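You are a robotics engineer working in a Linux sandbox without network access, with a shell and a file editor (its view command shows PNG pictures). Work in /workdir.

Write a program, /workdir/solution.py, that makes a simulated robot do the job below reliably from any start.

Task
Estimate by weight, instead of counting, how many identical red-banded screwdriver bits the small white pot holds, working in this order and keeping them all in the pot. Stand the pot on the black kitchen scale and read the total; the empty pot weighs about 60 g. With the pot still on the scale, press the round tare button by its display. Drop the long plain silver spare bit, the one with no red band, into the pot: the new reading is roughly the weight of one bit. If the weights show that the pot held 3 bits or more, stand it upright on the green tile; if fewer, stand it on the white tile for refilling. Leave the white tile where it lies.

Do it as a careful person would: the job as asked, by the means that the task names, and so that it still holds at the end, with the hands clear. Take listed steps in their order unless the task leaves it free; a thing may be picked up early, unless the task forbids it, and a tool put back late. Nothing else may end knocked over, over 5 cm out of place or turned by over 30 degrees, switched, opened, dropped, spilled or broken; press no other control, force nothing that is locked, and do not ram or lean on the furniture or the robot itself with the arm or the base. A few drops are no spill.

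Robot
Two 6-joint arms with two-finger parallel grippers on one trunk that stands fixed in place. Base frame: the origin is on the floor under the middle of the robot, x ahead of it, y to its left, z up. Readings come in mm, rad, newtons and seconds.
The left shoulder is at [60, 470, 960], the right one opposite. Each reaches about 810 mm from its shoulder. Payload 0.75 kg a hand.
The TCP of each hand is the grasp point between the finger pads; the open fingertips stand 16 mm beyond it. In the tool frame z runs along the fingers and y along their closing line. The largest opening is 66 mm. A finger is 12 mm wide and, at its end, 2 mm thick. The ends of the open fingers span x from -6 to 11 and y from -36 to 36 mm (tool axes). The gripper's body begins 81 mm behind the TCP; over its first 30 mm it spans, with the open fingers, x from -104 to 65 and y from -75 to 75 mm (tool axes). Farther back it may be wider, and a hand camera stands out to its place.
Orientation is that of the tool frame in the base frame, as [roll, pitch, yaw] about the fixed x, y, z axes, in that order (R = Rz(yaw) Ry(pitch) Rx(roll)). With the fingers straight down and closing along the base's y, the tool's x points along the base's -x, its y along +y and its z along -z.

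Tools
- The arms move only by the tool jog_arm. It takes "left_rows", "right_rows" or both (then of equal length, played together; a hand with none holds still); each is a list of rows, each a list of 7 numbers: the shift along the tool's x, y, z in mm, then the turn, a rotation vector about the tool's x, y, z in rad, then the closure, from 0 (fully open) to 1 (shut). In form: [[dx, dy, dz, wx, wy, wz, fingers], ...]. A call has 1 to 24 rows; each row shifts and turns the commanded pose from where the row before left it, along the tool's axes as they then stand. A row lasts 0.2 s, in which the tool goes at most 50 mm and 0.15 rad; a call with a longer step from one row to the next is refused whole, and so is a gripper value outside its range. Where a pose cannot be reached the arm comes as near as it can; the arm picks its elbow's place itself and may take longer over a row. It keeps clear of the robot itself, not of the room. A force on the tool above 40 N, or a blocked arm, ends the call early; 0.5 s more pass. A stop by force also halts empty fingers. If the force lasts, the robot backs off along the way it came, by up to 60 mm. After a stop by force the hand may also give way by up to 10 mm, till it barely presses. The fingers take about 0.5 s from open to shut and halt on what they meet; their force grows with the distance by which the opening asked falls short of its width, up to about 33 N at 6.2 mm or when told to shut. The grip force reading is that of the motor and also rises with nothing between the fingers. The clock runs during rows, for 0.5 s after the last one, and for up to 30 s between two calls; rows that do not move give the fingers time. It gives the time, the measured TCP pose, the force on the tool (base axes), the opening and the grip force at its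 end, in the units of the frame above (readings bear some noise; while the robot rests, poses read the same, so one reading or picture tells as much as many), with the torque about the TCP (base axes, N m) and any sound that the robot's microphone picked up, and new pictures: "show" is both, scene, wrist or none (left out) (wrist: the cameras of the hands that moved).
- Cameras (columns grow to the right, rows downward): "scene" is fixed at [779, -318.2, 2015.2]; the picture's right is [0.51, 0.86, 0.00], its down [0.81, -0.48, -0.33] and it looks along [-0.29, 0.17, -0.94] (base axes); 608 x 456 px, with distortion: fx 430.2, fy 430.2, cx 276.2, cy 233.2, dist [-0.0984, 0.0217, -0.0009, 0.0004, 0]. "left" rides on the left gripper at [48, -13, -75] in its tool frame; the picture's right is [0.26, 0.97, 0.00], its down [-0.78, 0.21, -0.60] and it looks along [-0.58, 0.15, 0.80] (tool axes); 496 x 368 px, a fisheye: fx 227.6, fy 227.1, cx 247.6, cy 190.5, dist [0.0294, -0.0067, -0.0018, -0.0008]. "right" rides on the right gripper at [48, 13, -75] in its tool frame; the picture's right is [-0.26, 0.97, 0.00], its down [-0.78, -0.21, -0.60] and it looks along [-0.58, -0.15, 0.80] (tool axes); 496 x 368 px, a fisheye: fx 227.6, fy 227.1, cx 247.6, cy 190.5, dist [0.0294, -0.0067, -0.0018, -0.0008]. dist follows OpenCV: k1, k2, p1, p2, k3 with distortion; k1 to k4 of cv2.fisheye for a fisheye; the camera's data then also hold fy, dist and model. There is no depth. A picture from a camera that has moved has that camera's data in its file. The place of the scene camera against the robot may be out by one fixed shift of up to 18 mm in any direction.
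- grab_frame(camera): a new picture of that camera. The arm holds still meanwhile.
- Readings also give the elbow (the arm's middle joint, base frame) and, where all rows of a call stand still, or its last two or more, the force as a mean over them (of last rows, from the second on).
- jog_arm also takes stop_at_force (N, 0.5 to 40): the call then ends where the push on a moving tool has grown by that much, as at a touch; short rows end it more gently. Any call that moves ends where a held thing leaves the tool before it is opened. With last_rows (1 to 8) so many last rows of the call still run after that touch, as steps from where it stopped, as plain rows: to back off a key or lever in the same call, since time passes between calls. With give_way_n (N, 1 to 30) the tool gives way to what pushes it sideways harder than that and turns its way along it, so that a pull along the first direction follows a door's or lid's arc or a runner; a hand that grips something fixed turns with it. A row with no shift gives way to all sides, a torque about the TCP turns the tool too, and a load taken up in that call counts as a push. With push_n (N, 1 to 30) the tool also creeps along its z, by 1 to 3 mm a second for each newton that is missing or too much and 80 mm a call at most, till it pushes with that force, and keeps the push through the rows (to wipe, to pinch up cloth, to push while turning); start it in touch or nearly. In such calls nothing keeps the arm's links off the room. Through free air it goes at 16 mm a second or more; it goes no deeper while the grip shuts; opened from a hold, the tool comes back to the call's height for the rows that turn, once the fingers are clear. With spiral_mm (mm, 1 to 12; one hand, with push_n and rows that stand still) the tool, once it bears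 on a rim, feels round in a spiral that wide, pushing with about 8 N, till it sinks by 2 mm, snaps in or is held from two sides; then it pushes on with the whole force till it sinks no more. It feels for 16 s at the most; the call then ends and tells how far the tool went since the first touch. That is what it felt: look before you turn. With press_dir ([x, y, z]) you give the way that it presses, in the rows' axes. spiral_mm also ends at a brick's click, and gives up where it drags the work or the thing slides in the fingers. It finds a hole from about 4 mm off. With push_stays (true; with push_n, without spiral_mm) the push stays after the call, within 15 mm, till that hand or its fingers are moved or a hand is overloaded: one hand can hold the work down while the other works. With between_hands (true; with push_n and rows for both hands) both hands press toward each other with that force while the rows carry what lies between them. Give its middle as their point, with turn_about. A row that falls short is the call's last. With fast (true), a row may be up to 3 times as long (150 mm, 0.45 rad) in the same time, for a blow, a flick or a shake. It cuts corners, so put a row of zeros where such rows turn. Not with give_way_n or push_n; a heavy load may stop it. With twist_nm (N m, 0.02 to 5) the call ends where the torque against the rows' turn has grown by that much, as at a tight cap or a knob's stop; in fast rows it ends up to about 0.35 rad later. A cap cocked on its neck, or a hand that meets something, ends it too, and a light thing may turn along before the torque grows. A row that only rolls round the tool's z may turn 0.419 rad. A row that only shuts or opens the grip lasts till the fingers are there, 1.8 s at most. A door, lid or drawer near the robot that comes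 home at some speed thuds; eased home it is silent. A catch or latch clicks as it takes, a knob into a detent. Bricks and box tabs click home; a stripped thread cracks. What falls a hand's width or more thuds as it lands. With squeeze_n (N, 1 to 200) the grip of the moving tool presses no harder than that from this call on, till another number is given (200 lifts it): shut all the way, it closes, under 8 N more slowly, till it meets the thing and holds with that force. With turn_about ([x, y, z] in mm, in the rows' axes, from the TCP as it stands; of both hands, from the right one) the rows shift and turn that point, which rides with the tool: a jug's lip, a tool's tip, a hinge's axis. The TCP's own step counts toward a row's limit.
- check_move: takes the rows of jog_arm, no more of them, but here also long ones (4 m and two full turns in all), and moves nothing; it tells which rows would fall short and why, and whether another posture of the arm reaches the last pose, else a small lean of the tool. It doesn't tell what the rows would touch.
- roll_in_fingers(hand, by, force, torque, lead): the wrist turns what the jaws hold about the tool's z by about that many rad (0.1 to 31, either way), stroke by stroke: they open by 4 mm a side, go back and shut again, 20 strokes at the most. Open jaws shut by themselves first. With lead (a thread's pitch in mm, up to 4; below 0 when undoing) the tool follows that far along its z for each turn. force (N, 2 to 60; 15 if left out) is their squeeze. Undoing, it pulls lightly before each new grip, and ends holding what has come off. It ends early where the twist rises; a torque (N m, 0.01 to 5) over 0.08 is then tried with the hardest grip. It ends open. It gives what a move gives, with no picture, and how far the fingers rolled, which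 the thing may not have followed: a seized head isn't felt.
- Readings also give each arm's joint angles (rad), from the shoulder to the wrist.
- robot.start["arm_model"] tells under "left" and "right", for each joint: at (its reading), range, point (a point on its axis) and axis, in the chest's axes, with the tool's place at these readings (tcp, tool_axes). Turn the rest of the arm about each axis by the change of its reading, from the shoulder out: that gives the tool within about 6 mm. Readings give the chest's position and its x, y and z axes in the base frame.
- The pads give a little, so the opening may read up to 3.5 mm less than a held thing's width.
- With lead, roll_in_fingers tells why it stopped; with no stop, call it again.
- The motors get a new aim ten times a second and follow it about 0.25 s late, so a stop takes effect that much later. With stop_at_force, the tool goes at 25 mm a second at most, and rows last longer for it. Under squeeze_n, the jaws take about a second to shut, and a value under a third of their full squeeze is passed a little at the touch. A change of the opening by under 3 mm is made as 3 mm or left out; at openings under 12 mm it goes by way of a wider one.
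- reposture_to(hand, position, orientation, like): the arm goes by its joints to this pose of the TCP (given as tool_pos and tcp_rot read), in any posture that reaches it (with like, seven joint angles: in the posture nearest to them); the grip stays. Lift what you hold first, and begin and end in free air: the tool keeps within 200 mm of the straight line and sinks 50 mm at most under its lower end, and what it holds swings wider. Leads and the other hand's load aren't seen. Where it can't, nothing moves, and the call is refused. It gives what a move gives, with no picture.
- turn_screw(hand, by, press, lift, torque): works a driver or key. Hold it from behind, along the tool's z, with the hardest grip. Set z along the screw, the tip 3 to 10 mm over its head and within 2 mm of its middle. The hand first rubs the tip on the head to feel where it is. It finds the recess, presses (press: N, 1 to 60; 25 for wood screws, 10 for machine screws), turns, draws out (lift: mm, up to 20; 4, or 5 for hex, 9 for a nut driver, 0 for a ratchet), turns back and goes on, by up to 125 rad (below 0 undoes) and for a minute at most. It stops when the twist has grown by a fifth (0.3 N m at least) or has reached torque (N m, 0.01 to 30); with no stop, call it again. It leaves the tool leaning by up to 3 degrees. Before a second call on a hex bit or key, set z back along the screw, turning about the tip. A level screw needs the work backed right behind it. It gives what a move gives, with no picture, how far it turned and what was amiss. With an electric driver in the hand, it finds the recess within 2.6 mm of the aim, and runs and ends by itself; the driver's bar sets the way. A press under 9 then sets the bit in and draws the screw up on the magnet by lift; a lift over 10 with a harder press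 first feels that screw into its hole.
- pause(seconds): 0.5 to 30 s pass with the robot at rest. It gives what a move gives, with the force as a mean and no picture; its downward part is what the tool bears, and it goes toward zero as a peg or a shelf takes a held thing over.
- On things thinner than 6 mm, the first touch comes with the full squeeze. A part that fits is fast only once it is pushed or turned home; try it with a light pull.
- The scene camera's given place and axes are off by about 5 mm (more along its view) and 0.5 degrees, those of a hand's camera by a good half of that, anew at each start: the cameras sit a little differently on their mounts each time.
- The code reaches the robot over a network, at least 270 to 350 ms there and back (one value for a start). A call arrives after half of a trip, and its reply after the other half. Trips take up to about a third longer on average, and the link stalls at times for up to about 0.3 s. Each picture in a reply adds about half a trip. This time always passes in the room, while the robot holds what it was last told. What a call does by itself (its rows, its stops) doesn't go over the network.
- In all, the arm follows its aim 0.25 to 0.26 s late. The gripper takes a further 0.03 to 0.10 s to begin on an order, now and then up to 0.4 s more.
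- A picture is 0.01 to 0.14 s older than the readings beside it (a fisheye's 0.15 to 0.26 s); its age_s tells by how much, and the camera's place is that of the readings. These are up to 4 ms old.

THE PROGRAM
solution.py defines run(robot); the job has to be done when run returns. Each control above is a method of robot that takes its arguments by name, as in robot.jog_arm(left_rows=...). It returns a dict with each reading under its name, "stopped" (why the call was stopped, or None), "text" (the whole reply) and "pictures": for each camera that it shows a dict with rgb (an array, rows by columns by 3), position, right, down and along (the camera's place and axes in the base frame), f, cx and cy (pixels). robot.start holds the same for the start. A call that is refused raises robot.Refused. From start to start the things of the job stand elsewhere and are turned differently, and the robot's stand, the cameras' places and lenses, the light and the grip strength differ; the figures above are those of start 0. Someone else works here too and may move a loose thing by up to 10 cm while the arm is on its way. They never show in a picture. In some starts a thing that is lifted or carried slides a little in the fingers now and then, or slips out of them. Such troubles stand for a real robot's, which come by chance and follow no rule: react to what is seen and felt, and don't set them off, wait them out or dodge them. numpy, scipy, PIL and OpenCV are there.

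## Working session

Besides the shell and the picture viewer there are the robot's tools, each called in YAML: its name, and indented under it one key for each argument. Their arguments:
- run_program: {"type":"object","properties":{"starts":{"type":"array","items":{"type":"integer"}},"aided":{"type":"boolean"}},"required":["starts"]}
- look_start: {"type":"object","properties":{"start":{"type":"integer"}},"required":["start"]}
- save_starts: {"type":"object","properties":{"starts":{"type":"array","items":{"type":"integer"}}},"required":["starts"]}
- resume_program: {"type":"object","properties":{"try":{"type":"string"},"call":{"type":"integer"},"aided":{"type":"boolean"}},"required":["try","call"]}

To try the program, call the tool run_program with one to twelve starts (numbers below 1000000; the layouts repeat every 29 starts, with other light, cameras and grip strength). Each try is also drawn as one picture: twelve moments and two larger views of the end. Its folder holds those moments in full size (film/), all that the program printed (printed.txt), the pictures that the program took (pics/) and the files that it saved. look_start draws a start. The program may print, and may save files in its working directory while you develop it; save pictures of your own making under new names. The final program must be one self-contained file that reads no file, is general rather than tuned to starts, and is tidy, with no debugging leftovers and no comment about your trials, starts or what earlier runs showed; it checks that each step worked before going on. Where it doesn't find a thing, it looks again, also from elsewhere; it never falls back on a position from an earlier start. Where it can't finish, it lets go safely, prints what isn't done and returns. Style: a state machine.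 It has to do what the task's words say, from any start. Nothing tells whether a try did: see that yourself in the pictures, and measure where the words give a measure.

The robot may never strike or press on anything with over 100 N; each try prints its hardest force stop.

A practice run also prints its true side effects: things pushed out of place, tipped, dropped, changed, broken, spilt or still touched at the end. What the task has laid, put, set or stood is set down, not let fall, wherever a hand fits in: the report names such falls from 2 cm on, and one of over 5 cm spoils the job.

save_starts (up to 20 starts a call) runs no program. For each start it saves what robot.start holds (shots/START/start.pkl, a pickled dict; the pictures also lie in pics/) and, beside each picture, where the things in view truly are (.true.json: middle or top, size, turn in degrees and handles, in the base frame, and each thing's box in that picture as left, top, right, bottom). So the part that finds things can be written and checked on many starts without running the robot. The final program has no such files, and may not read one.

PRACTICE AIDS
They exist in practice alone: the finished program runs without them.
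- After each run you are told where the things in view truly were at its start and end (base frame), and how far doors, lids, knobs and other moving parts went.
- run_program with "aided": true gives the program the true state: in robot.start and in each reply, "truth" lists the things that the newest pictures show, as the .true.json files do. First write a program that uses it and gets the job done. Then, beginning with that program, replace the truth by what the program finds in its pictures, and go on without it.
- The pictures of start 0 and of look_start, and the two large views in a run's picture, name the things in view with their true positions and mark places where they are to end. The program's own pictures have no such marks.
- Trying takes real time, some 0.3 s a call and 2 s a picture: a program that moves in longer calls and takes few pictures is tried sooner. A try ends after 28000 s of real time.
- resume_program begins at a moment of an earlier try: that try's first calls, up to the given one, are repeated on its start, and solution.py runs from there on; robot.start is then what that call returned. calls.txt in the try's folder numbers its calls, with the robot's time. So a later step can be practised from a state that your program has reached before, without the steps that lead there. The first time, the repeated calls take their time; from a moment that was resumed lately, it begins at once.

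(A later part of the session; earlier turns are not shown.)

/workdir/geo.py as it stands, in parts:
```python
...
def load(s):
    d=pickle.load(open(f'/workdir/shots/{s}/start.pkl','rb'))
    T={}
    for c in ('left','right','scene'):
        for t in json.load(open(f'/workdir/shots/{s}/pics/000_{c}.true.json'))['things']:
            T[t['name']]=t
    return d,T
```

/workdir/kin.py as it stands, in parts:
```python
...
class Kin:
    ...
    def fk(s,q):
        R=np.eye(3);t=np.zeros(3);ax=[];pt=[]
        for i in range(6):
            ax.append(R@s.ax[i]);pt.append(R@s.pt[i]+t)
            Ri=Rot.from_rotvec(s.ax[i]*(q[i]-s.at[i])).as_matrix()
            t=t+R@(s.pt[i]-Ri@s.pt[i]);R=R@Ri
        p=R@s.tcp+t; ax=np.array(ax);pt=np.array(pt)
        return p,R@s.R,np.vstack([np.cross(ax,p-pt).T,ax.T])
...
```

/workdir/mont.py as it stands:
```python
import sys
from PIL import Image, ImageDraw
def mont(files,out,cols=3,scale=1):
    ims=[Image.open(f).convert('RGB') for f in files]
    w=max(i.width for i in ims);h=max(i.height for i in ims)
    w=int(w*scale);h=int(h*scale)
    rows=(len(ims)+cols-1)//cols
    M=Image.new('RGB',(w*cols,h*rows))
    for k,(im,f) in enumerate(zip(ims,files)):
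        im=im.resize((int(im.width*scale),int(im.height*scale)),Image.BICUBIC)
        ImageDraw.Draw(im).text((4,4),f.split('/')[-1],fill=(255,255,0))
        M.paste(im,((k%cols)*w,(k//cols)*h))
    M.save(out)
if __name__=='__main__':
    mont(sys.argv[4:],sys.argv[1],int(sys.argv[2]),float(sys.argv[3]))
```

run_program:
  starts: [1,3,5,8]
  aided: true

```text
start 1: the program ran to its end; ended at 418 s after 179 calls; force stops 0; side effects: none; picture: runs/004_start1/film.png
truly, at the start (base frame, mm): glue pot middle [607.0, -244.0, 885.0], turned 74.0 degrees; kitchen scale pan top [620.0, -54.0, 878.0], turned 180.0 degrees; kitchen scale tare button middle [565.0, 50.0, 879.0], slid to -0.0 (shut 0.0, open 2.0); long driver bit middle [547.0, -345.0, 863.0], turned -147.0 degrees; green subway tile middle [638.0, 149.0, 864.0], turned -164.0 degrees; white subway tile middle [630.0, -460.0, 864.0], turned -8.0 degrees; driver bit middle [595.0, -245.0, 873.0], turned 74.0 degrees; kitchen scale middle [620.0, -36.0, 869.0], turned 180.0 degrees; driver bit middle [606.0, -248.0, 873.0], turned 74.0 degrees; driver bit middle [616.0, -251.0, 873.0], turned 74.0 degrees
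truly, at the end (base frame, mm): glue pot middle [607.0, -244.0, 885.0], turned 74.0 degrees; kitchen scale pan top [620.0, -54.0, 878.0], turned 180.0 degrees; kitchen scale tare button middle [565.0, 50.0, 879.0], slid to -0.0 (shut 0.0, open 2.0); long driver bit middle [547.0, -345.0, 863.0], turned -147.0 degrees; green subway tile middle [638.0, 149.0, 864.0], turned -164.0 degrees; white subway tile middle [630.0, -460.0, 864.0], turned -8.0 degrees; patched panel middle [620.0, 630.0, 869.0], turned -90.0 degrees
truly, parts that move: kitchen scale tare button slides from 0 (shut) to 2 (open) mm: -0 at the start, -0 to -0 on the way, -0 at the end; trim bench right drawer slides from 0 (shut) to 360 (open) mm: 0 at the start, 0 to 0 on the way, 0 at the end; trim bench middle drawer slides from 0 (shut) to 360 (open) mm: 0 at the start, 0 to 0 on the way, 0 at the end; trim bench left drawer slides from 0 (shut) to 360 (open) mm: 0 at the start, 0 to 0 on the way, 0 at the end; pipe expander trigger slides from 0 (shut) to 7 (open) mm: -0 at the start, -0 to -0 on the way, -0 at the end

start 3: the program ran to its end; ended at 393 s after 178 calls; force stops 1, the hardest at 40 N; side effects: none; picture: runs/004_start3/film.png
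truly, at the start (base frame, mm): glue pot middle [702.0, -208.0, 885.0], turned -45.0 degrees; kitchen scale pan top [620.0, -41.0, 878.0], turned -180.0 degrees; kitchen scale tare button middle [565.0, 63.0, 879.0], slid to -0.0 (shut 0.0, open 2.0); long driver bit middle [643.0, -292.0, 863.0], turned 156.0 degrees; green subway tile middle [613.0, 195.0, 864.0], turned -138.0 degrees; white subway tile middle [574.0, -504.0, 864.0], turned 30.0 degrees; kitchen scale middle [620.0, -23.0, 869.0], turned -180.0 degrees
truly, at the end (base frame, mm): glue pot middle [702.0, -208.0, 885.0], turned -45.0 degrees; kitchen scale pan top [620.0, -41.0, 878.0], turned -180.0 degrees; kitchen scale tare button middle [565.0, 63.0, 879.0], slid to -0.0 (shut 0.0, open 2.0); long driver bit middle [643.0, -292.0, 863.0], turned 156.0 degrees; green subway tile middle [613.0, 195.0, 864.0], turned -138.0 degrees; white subway tile middle [574.0, -504.0, 864.0], turned 30.0 degrees; patched panel middle [620.0, 480.0, 869.0], turned -90.0 degrees
truly, parts that move: kitchen scale tare button slides from 0 (shut) to 2 (open) mm: -0 at the start, -0 to -0 on the way, -0 at the end; trim bench middle drawer slides from 0 (shut) to 360 (open) mm: 0 at the start, 0 to 0 on the way, 0 at the end; trim bench right drawer slides from 0 (shut) to 360 (open) mm: 0 at the start, 0 to 0 on the way, 0 at the end; trim bench left drawer slides from 0 (shut) to 360 (open) mm: 0 at the start, 0 to 0 on the way, 0 at the end; pipe expander trigger slides from 0 (shut) to 7 (open) mm: -0 at the start, -0 to -0 on the way, -0 at the end; bench brad nailer trigger slides from 0 (shut) to 7 (open) mm: -0 at the start, -0 to -0 on the way, -0 at the end
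rnd stopped in row 5 (right hand): the force on the tool passed its limit at 40 N (the readings are from after the stop); the commanded pose is now the measured one clock: 13.0
left_tool_pos: [301.1, 542.4, 1113.9]
left_tcp_rot: [-3.115, -0.017, -3.14]
left_contact_force: [-0.1, 0.8, 1.2]
left_mean force: [8.04, 2.06, 3.38]
left_torque: [-0.09, 0.1, -0.03]
left_width: 66.0
left_grasp_force: 0.0
left_joint angles: [-0.307, -0.325, 0.0, 1.728, 0.019, 1.763, -0.302]
left_elbow: [22.0, 458.0, 1263.1]
right_tool_pos: [568.3, -105.0, 971.0]
right_tcp_rot: [3.106, 0.33, -2.6]
right_contact_force: [1.7, 1.1, 2.4]
right_mean force: [31.83, 23.0, 6.59]
right_torque: [-0.01, 0.18, 0.05]
right_width: 66.0
right_grasp_force: 0.2
right_joint angles: [0.62, 0.85, 0.0, 0.565, 0.01, 1.396, 0.072]
right_elbow: [274.9, -316.0, 1113.1]
right joints allow a turn about the tool's z of: [2.967, -3.142]
chest position: [-0.2, 0.1, 959.9]
chest axes: [[1.0, 0.0, 0.0], [0.0, 1.0, 0.0], [0.0, 0.0, 1.0]]
stops so far: 1, the hardest at 40 N
stopped in row 5 (right hand): the force on the tool passed its limit at 40 N (the readings are from after the stop); the commanded pose is now the measured one

start 5: the program ran to its end; ended at 394 s after 170 calls; force stops 0; side effects: none; picture: runs/004_start5/film.png
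truly, at the start (base frame, mm): glue pot middle [634.0, -276.0, 885.0], turned -6.0 degrees; kitchen scale pan top [620.0, -115.0, 878.0], turned -180.0 degrees; kitchen scale tare button middle [565.0, -11.0, 879.0], slid to -0.0 (shut 0.0, open 2.0); long driver bit middle [557.0, -318.0, 863.0], turned 133.0 degrees; green subway tile middle [674.0, 282.0, 864.0], turned -113.0 degrees; white subway tile middle [646.0, -465.0, 864.0], turned -117.0 degrees; kitchen scale middle [620.0, -97.0, 869.0], turned -180.0 degrees
truly, at the end (base frame, mm): glue pot middle [634.0, -276.0, 885.0], turned -6.0 degrees; kitchen scale pan top [620.0, -115.0, 878.0], turned -180.0 degrees; kitchen scale tare button middle [565.0, -11.0, 879.0], slid to -0.0 (shut 0.0, open 2.0); long driver bit middle [557.0, -318.0, 863.0], turned 133.0 degrees; green subway tile middle [674.0, 282.0, 864.0], turned -113.0 degrees; white subway tile middle [646.0, -465.0, 864.0], turned -117.0 degrees; patched panel middle [620.0, 530.0, 869.0], turned -90.0 degrees
truly, parts that move: kitchen scale tare button slides from 0 (shut) to 2 (open) mm: -0 at the start, -0 to -0 on the way, -0 at the end; trim bench middle drawer slides from 0 (shut) to 360 (open) mm: 0 at the start, 0 to 0 on the way, 0 at the end; trim bench right drawer slides from 0 (shut) to 360 (open) mm: 0 at the start, 0 to 0 on the way, 0 at the end; trim bench left drawer slides from 0 (shut) to 360 (open) mm: 0 at the start, 0 to 0 on the way, 0 at the end; pipe expander trigger slides from 0 (shut) to 7 (open) mm: -0 at the start, -0 to -0 on the way, -0 at the end

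start 8: the program ran to its end; ended at 414 s after 180 calls; force stops 0; side effects: none; picture: runs/004_start8/film.png
truly, at the start (base frame, mm): glue pot middle [568.0, -218.0, 885.0], turned 166.0 degrees; kitchen scale pan top [620.0, -60.0, 878.0], turned -180.0 degrees; kitchen scale tare button middle [565.0, 44.0, 879.0], slid to -0.0 (shut 0.0, open 2.0); long driver bit middle [512.0, -308.0, 863.0], turned 121.0 degrees; green subway tile middle [563.0, 342.0, 864.0], turned -23.0 degrees; white subway tile middle [578.0, -403.0, 864.0], turned -15.0 degrees; driver bit middle [570.0, -230.0, 873.0], turned 166.0 degrees; driver bit middle [572.0, -219.0, 873.0], turned 166.0 degrees; driver bit middle [575.0, -208.0, 873.0], turned 166.0 degrees; kitchen scale middle [620.0, -42.0, 869.0], turned -180.0 degrees
truly, at the end (base frame, mm): glue pot middle [568.0, -218.0, 885.0], turned 166.0 degrees; kitchen scale pan top [620.0, -60.0, 878.0], turned -180.0 degrees; kitchen scale tare button middle [565.0, 44.0, 879.0], slid to -0.0 (shut 0.0, open 2.0); long driver bit middle [512.0, -308.0, 863.0], turned 121.0 degrees; green subway tile middle [563.0, 342.0, 864.0], turned -23.0 degrees; white subway tile middle [578.0, -403.0, 864.0], turned -15.0 degrees; patched panel middle [620.0, 580.0, 869.0], turned -90.0 degrees
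truly, parts that move: kitchen scale tare button slides from 0 (shut) to 2 (open) mm: -0 at the start, -0 to -0 on the way, -0 at the end; trim bench middle drawer slides from 0 (shut) to 360 (open) mm: 0 at the start, 0 to 0 on the way, 0 at the end; trim bench right drawer slides from 0 (shut) to 360 (open) mm: 0 at the start, 0 to 0 on the way, 0 at the end; pipe expander trigger slides from 0 (shut) to 7 (open) mm: -0 at the start, -0 to -0 on the way, -0 at the end; trim bench left drawer slides from 0 (shut) to 360 (open) mm: 0 at the start, 0 to 0 on the way, 0 at the end; bench brad nailer trigger slides from 0 (shut) to 7 (open) mm: -0 at the start, -0 to -0 on the way, -0 at the end
```

```bash
cd /workdir; cat > an3.py <<'E'
import pickle,numpy as np
from kin import *
np.set_printoptions(precision=1,suppress=True,linewidth=200)
ALL=[]
for s in (1,3,5,8):
    S,L=pickle.load(open(f'runs/004_start{s}/log.pkl','rb'))
    for h in ('right','left'):
        if s==3 and h=='right': continue
        K=Kin(S,h); D=[]; prev=None
        for e in L:
            if e['h']!=h: continue
            q=np.array(e['r'][h+'_joint angles'])[J]
            p,R,Jm=K.fk(q)
            if prev is not None:
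                w=p-200*R[:,2]; el=np.array(e['r'][h+'_elbow']); sh=K.pt[1]
                ext=[np.hypot(*(x-sh)[:2]) for x in (el,w,p)]
                W=np.r_[e['r'][h+'_contact_force'],e['r'][h+'_torque']]
                tau=(Jm*np.r_[1e-3,1e-3,1e-3,1,1,1][:,None]).T@W
                D.append((e['q']-prev,q-e['q'],ext,tau,q))
            prev=e['q']
        dq,res,ext,tau,q=[np.array(x) for x in zip(*D)]
        ALL.append((dq,res,ext,tau,q))
        print(s,h)
        for sg in (1,-1):
            print('   ',sg,' '.join('%6.1f±%4.1f'%(1000*np.median(res[sg*dq[:,j]>.048,j]),1000*np.std(res[sg*dq[:,j]>.048,j])) for j in range(6)))
dq,res,ext,tau,q=[np.vstack(x) for x in zip(*ALL)]
for j in range(6):
    A=np.c_[res[:,j],np.ones(len(res)),ext[:,1]/600]
    c=np.linalg.lstsq(A,tau[:,j],rcond=None)[0]; print('tau',j,c,np.std(A@c-tau[:,j]).round(2), np.percentile(tau[:,j],[2,98]).round(2))
for j in (1,2,4):
  for sg in (1,-1):
    m=sg*dq[:,j]>.048
    A=np.c_[np.ones(m.sum()),ext[m,0]/300,(ext[m,1]-ext[m,0])/300,(ext[m,2]-ext[m,1])/200]
    c=np.linalg.lstsq(A,1000*res[m,j],rcond=None)[0]; print(j,sg,c,np.std(A@c-1000*res[m,j]).round(1))
import cv2
im=np.full((900,1500,3),255,np.uint8)
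cols=[(255,0,0),(0,160,0),(0,0,255),(200,200,0),(200,0,200),(0,200,200),(0,0,0)]
for k,(dq,res,ext,tau,q) in enumerate(ALL):
  for j in range(6):
    x0=(j%3)*500;y0=(j//3)*450
    cv2.line(im,(x0,y0+280),(x0+480,y0+280),(150,150,150)); cv2.line(im,(x0+240,y0),(x0+240,y0+440),(150,150,150))
    for a,b in zip(dq[:,j],res[:,j]): cv2.circle(im,(int(x0+240+np.clip(a,-.23,.23)*1000),int(y0+280-b*5000)),2,cols[k],-1)
cv2.imwrite('/tmp/a.png',im)
E
python3 an3.py
```

```text
1 right
    1   -4.0± 2.2   -3.1± 3.7   -5.9± 3.9    4.8± 6.8   -0.5± 4.4   -7.5± 4.3
    -1    0.8± 2.8   32.6± 5.9    4.3± 6.1   11.7± 6.2    7.9± 3.9   -0.6± 4.5
1 left
    1   -4.9± 2.7   -9.7± 4.7   -3.7± 6.1   15.8± 9.1   -2.6± 5.7   -6.2± 7.5
    -1   -1.7± 2.2   32.3± 6.1   10.1± 8.5   19.5± 8.6    6.6± 5.4   -3.1± 6.6
3 left
    1  -10.2± 2.6    1.7± 3.7   -2.0± 6.3   23.1± 5.0   -0.5± 3.8  -10.6± 5.6
    -1   -5.3± 2.6   41.6± 4.6   10.6± 5.4   28.9± 5.3    6.8± 3.7   -9.1± 6.4
5 right
    1   -0.9± 2.0    6.8± 4.9   -6.0± 5.2  -16.5± 4.8    2.3± 5.0    0.1± 6.5
    -1    4.4± 2.7   43.5± 9.6    8.9± 7.3  -11.5± 7.2    9.0± 5.1    8.6± 6.2
5 left
    1   -9.1± 3.7   -9.4± 3.9   -1.5± 8.5   16.6± 7.9   -4.6± 7.3  -12.1± 6.1
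    -1   -4.9± 4.9   31.7± 6.8   10.2±10.2   20.8± 8.5    6.2± 5.5   -5.4± 8.0
8 right
    1   -5.1± 3.4   -7.0± 3.3   -5.4± 4.4    9.6± 8.7   -0.5± 3.8   -9.0± 6.9
    -1   -1.9± 5.2   29.0± 5.1    8.7± 4.3   13.8± 6.6    9.4± 4.5   -4.5± 6.8
8 left
    1   -8.7± 2.6   -4.7± 5.2   -7.7± 7.7   14.8± 9.8   -0.8± 7.3   -9.9± 6.7
    -1   -3.1± 3.2   33.0± 7.5    3.2±10.7   19.8± 8.6    9.5± 6.1   -3.0± 8.6
tau 0 [34.9  0.3 -0.3] 0.58 [-1.2  1.2]
tau 1 [17.7  0.   1. ] 2.2 [-3.4  5.1]
tau 2 [301.5  -8.6  10.8] 3.54 [-7.  7.]
tau 3 [ 2.4 -0.1  0.1] 0.19 [-0.4  0.4]
tau 4 [-7.6 -3.4  4.3] 3.3 [-6.1  5.7]
tau 5 [ 1.4  0.  -0. ] 0.06 [-0.1  0.1]
1 1 [-9.  10.8 -2.1  1.8] 6.5
1 -1 [-9.  23.  32.1 -0.9] 6.2
2 1 [ -2.3 -10.7   4.5  -3.4] 6.2
2 -1 [ -0.6 -18.9  22.1  -5.8] 7.6
4 1 [-35.1   7.5  27.3   7.4] 5.5
4 -1 [-32.6   2.1  37.4   4.7] 5.1
```

View /tmp/a.png

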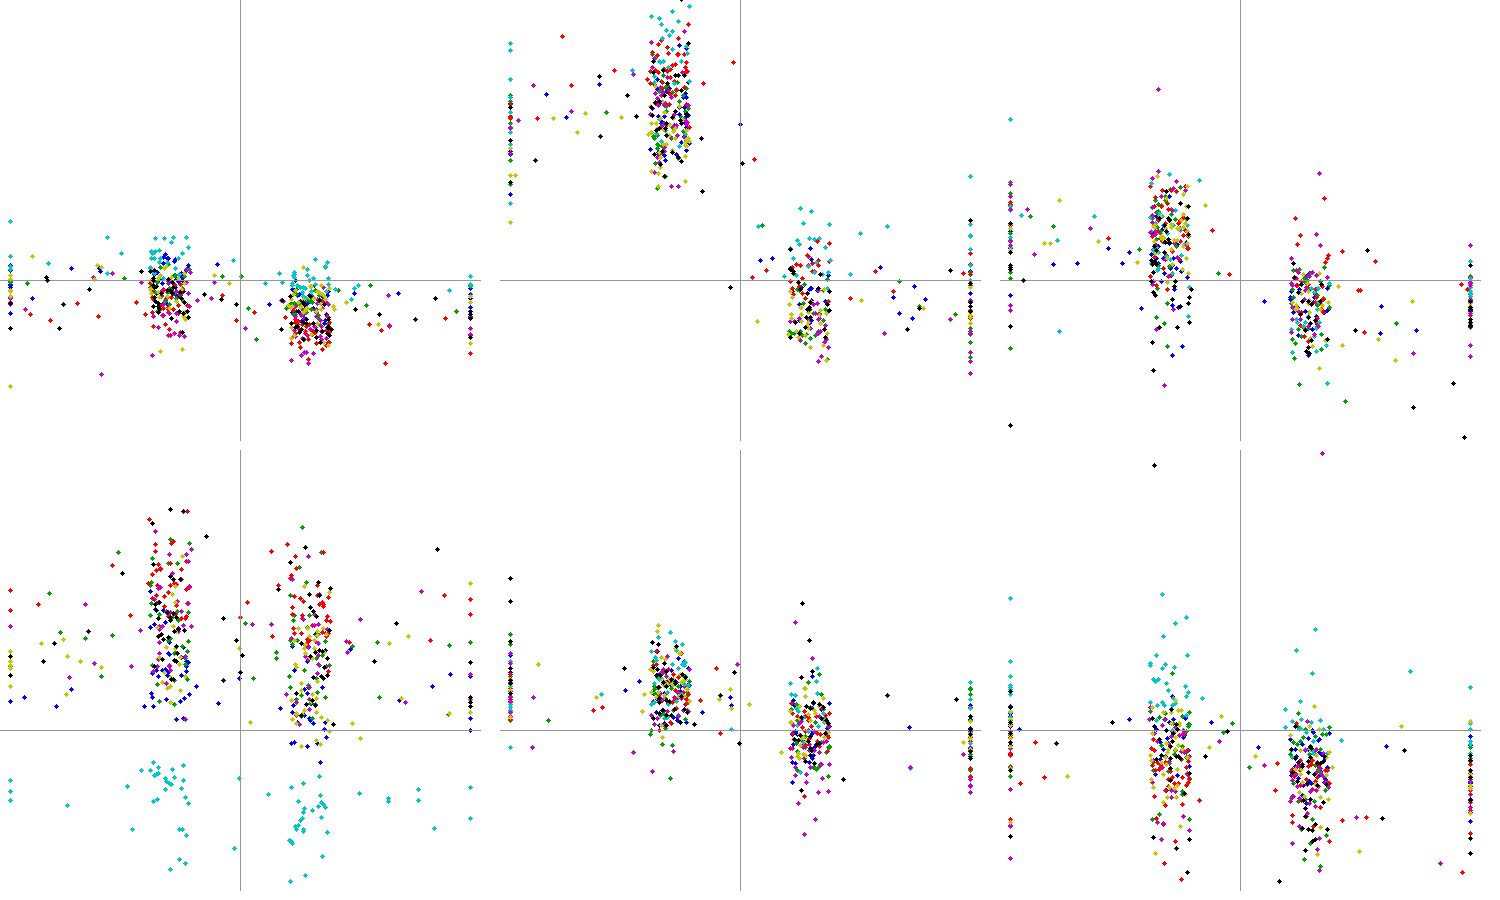

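```bash
cd /workdir; cat > an4.py <<'E'
import pickle,numpy as np
from kin import *
np.set_printoptions(precision=1,suppress=True,linewidth=200)
ALL=[]
for s in (1,3,5,8):
    S,L=pickle.load(open(f'runs/004_start{s}/log.pkl','rb'))
    for h in ('right','left'):
        if s==3 and h=='right': continue
        K=Kin(S,h); D=[]; prev=None
        p0=np.array(S[h+'_tool_pos']); R0=Rot.from_euler('xyz',S[h+'_tcp_rot']).as_matrix()
        for e in L:
            if e['h']!=h: continue
            q=np.array(e['r'][h+'_joint angles'])[J]
            p,R,Jm=K.fk(e['q'])
            if prev is not None:
                w=p-200*R[:,2]; el=np.array(e['r'][h+'_elbow']); sh=K.pt[1]
                ext=[np.hypot(*(x-sh)[:2]) for x in (el,w,p)]
                G=np.eye(6); d=p-p0; G[:3,3:]=-np.array([[0,-d[2],d[1]],[d[2],0,-d[0]],[-d[1],d[0],0]])
                D.append((e['q']-prev,q-e['q'],ext,np.linalg.solve(Jm,G),q))
            prev=e['q']
        ALL.append(([np.array(x) for x in zip(*D)],s,h,Rot.from_matrix(np.diag([-1.,1,-1])@R0.T).as_rotvec()*1000,p0))
rows=[];y=[];info=[]
n=len(ALL)
for k,((dq,res,ext,G,q),s,h,rv,p0) in enumerate(ALL):
    for i in range(len(dq)):
        for j in range(6):
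            if abs(dq[i,j])<.048: continue
            a=np.zeros(6*n+6*2*4); a[6*k:6*k+6]=G[i,j]*[1000,1000,1000,1,1,1]
            b=6*n+(j*2+(dq[i,j]<0))*4
            a[b]=1
            if j in(1,2,4): a[b+1:b+4]=[ext[i,0]/300*(j==1),(ext[i,1]-ext[i,0])/300*(j<=2),(ext[i,2]-ext[i,1])/200]
            rows.append(a);y.append(1000*res[i,j]);info.append((k,j,dq[i,j]<0))
A=np.array(rows);y=np.array(y);info=np.array(info)
c=np.linalg.solve(A.T@A+1e-3*np.eye(A.shape[1]),A.T@y); r=y-A@c
for k,(_,s,h,rv,p0) in enumerate(ALL): print(s,h,c[6*k:6*k+6],'straight-down would be',rv,p0, [round(float(np.median(r[(info[:,0]==k)&(info[:,1]==1)&(info[:,2]==1)])-np.median(r[(info[:,0]==k)&(info[:,1]==1)&(info[:,2]==0)])),1)])
for j in range(6):
    for sg in (0,1): b=6*n+(j*2+sg)*4; print(j,'+-'[sg],c[b:b+4],r[(info[:,1]==j)&(info[:,2]==sg)].std().round(1))
E
python3 an4.py
```

```text
1 right [ -1.5  -1.    5.4  11.  -12.8   1.3] straight-down would be [ 5.6 -5.   0.6] [ 281.7 -215.9 1138.4] [-3.0]
1 left [ -1.5   0.5   9.4 -19.3  -9.6  -0. ] straight-down would be [-12.6  -7.   -0.4] [ 281.9   70.2 1095.9] [3.6]
3 left [  0.8   1.2   6.7 -18.7   6.7   2.7] straight-down would be [-10.6  -5.    0.6] [ 283.6   63.7 1116.5] [2.0]
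5 right [ -0.8   0.5   5.1 -12.8  -5.3  -1.5] straight-down would be [-19.6 -14.    1.7] [ 218.4 -686.2 1112.5] [-1.6]
5 left [ -1.    2.    9.9 -20.5 -10.6  -0.6] straight-down would be [-10.6  -5.    1.6] [ 286.    51.3 1096.1] [3.4]
8 right [ -1.5  -1.2   7.6  14.2 -12.    1. ] straight-down would be [10.6 -7.  -1.6] [ 306.3 -178.2 1096.3] [-3.1]
8 left [ -0.4   1.3   9.8 -18.2 -12.5   0. ] straight-down would be [-10.6  -7.   -0.6] [ 281.4   71.  1095.8] [-0.7]
0 + [-3.3  0.   0.   0. ] 1.8
0 - [1.8 0.  0.  0. ] 1.8
1 + [ 11.2  10.1 -14.1   4.4] 3.6
1 - [ 6.  26.5 21.9  4.9] 3.7
2 + [-10.    0.   11.   -2.4] 5.7
2 - [-39.2   0.   55.3  -3.4] 6.3
3 + [-1.  0.  0.  0.] 3.5
3 - [4.4 0.  0.  0. ] 3.6
4 + [-5.9  0.   0.   6.8] 4.8
4 - [2.3 0.  0.  5.7] 4.6
5 + [-3.6  0.   0.   0. ] 4.0
5 - [1.4 0.  0.  0. ] 4.1
```

```bash
cd /workdir; cat > an5.py <<'E'
import pickle,numpy as np
from kin import *
np.set_printoptions(precision=1,suppress=True,linewidth=200)
D=[]
for s in (1,3,5,8):
    S,L=pickle.load(open(f'runs/004_start{s}/log.pkl','rb'))
    prev={}
    for e in L:
        h=e['h']; q=np.array(e['r'][h+'_joint angles'])[J]
        if h in prev:
            dq=e['q']-prev[h]
            D.append([q[2],np.sign(dq[1]),np.sign(dq[2]),np.sign(dq[4]),np.linalg.norm(e['r'][h+'_contact_force']),np.linalg.norm(e['r'][h+'_mean force'])])
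        prev[h]=e['q']
D=np.array(D)
for a,b in ((1,1),(1,-1),(-1,1),(-1,-1)):
    print(a,b,end=': ')
    for lo in np.arange(.4,1.3,.1):
        m=(D[:,1]==a)&(D[:,2]==b)&(D[:,0]>=lo)&(D[:,0]<lo+.1)
        print('%.1f:'%lo,'%2.0f/%2.0f'%(D[m,4].max(),D[m,5].max()) if m.any() else '--/--',end='  ')
    print()
E
python3 an5.py; cd runs/004_start3/pics; python3 /workdir/mont.py /tmp/a.png 3 1 $(ls *_right.png | sed -n 2,7p) $(ls *_left.png | sed -n 2,7p)
```

```text
1 1: 0.4: --/--  0.5: 32/ 6  0.6: 21/15  0.7: 18/17  0.8: 10/ 9  0.9:  9/ 7  1.0: 10/ 9  1.1: 23/23  1.2:  5/ 5  
1 -1: 0.4: 32/33  0.5: 35/34  0.6: 34/33  0.7: 35/34  0.8: 32/30  0.9: 30/29  1.0: 28/27  1.1: 25/25  1.2: 23/23  
-1 1: 0.4: --/--  0.5: 40/40  0.6: 37/38  0.7: 38/37  0.8: 34/34  0.9: 33/33  1.0: 29/29  1.1: 29/29  1.2: 27/26  
-1 -1: 0.4: 30/25  0.5: 39/15  0.6: 35/18  0.7: 18/10  0.8: 21/11  0.9:  9/ 8  1.0: 18/11  1.1: 11/ 8  1.2: 11/11  
```

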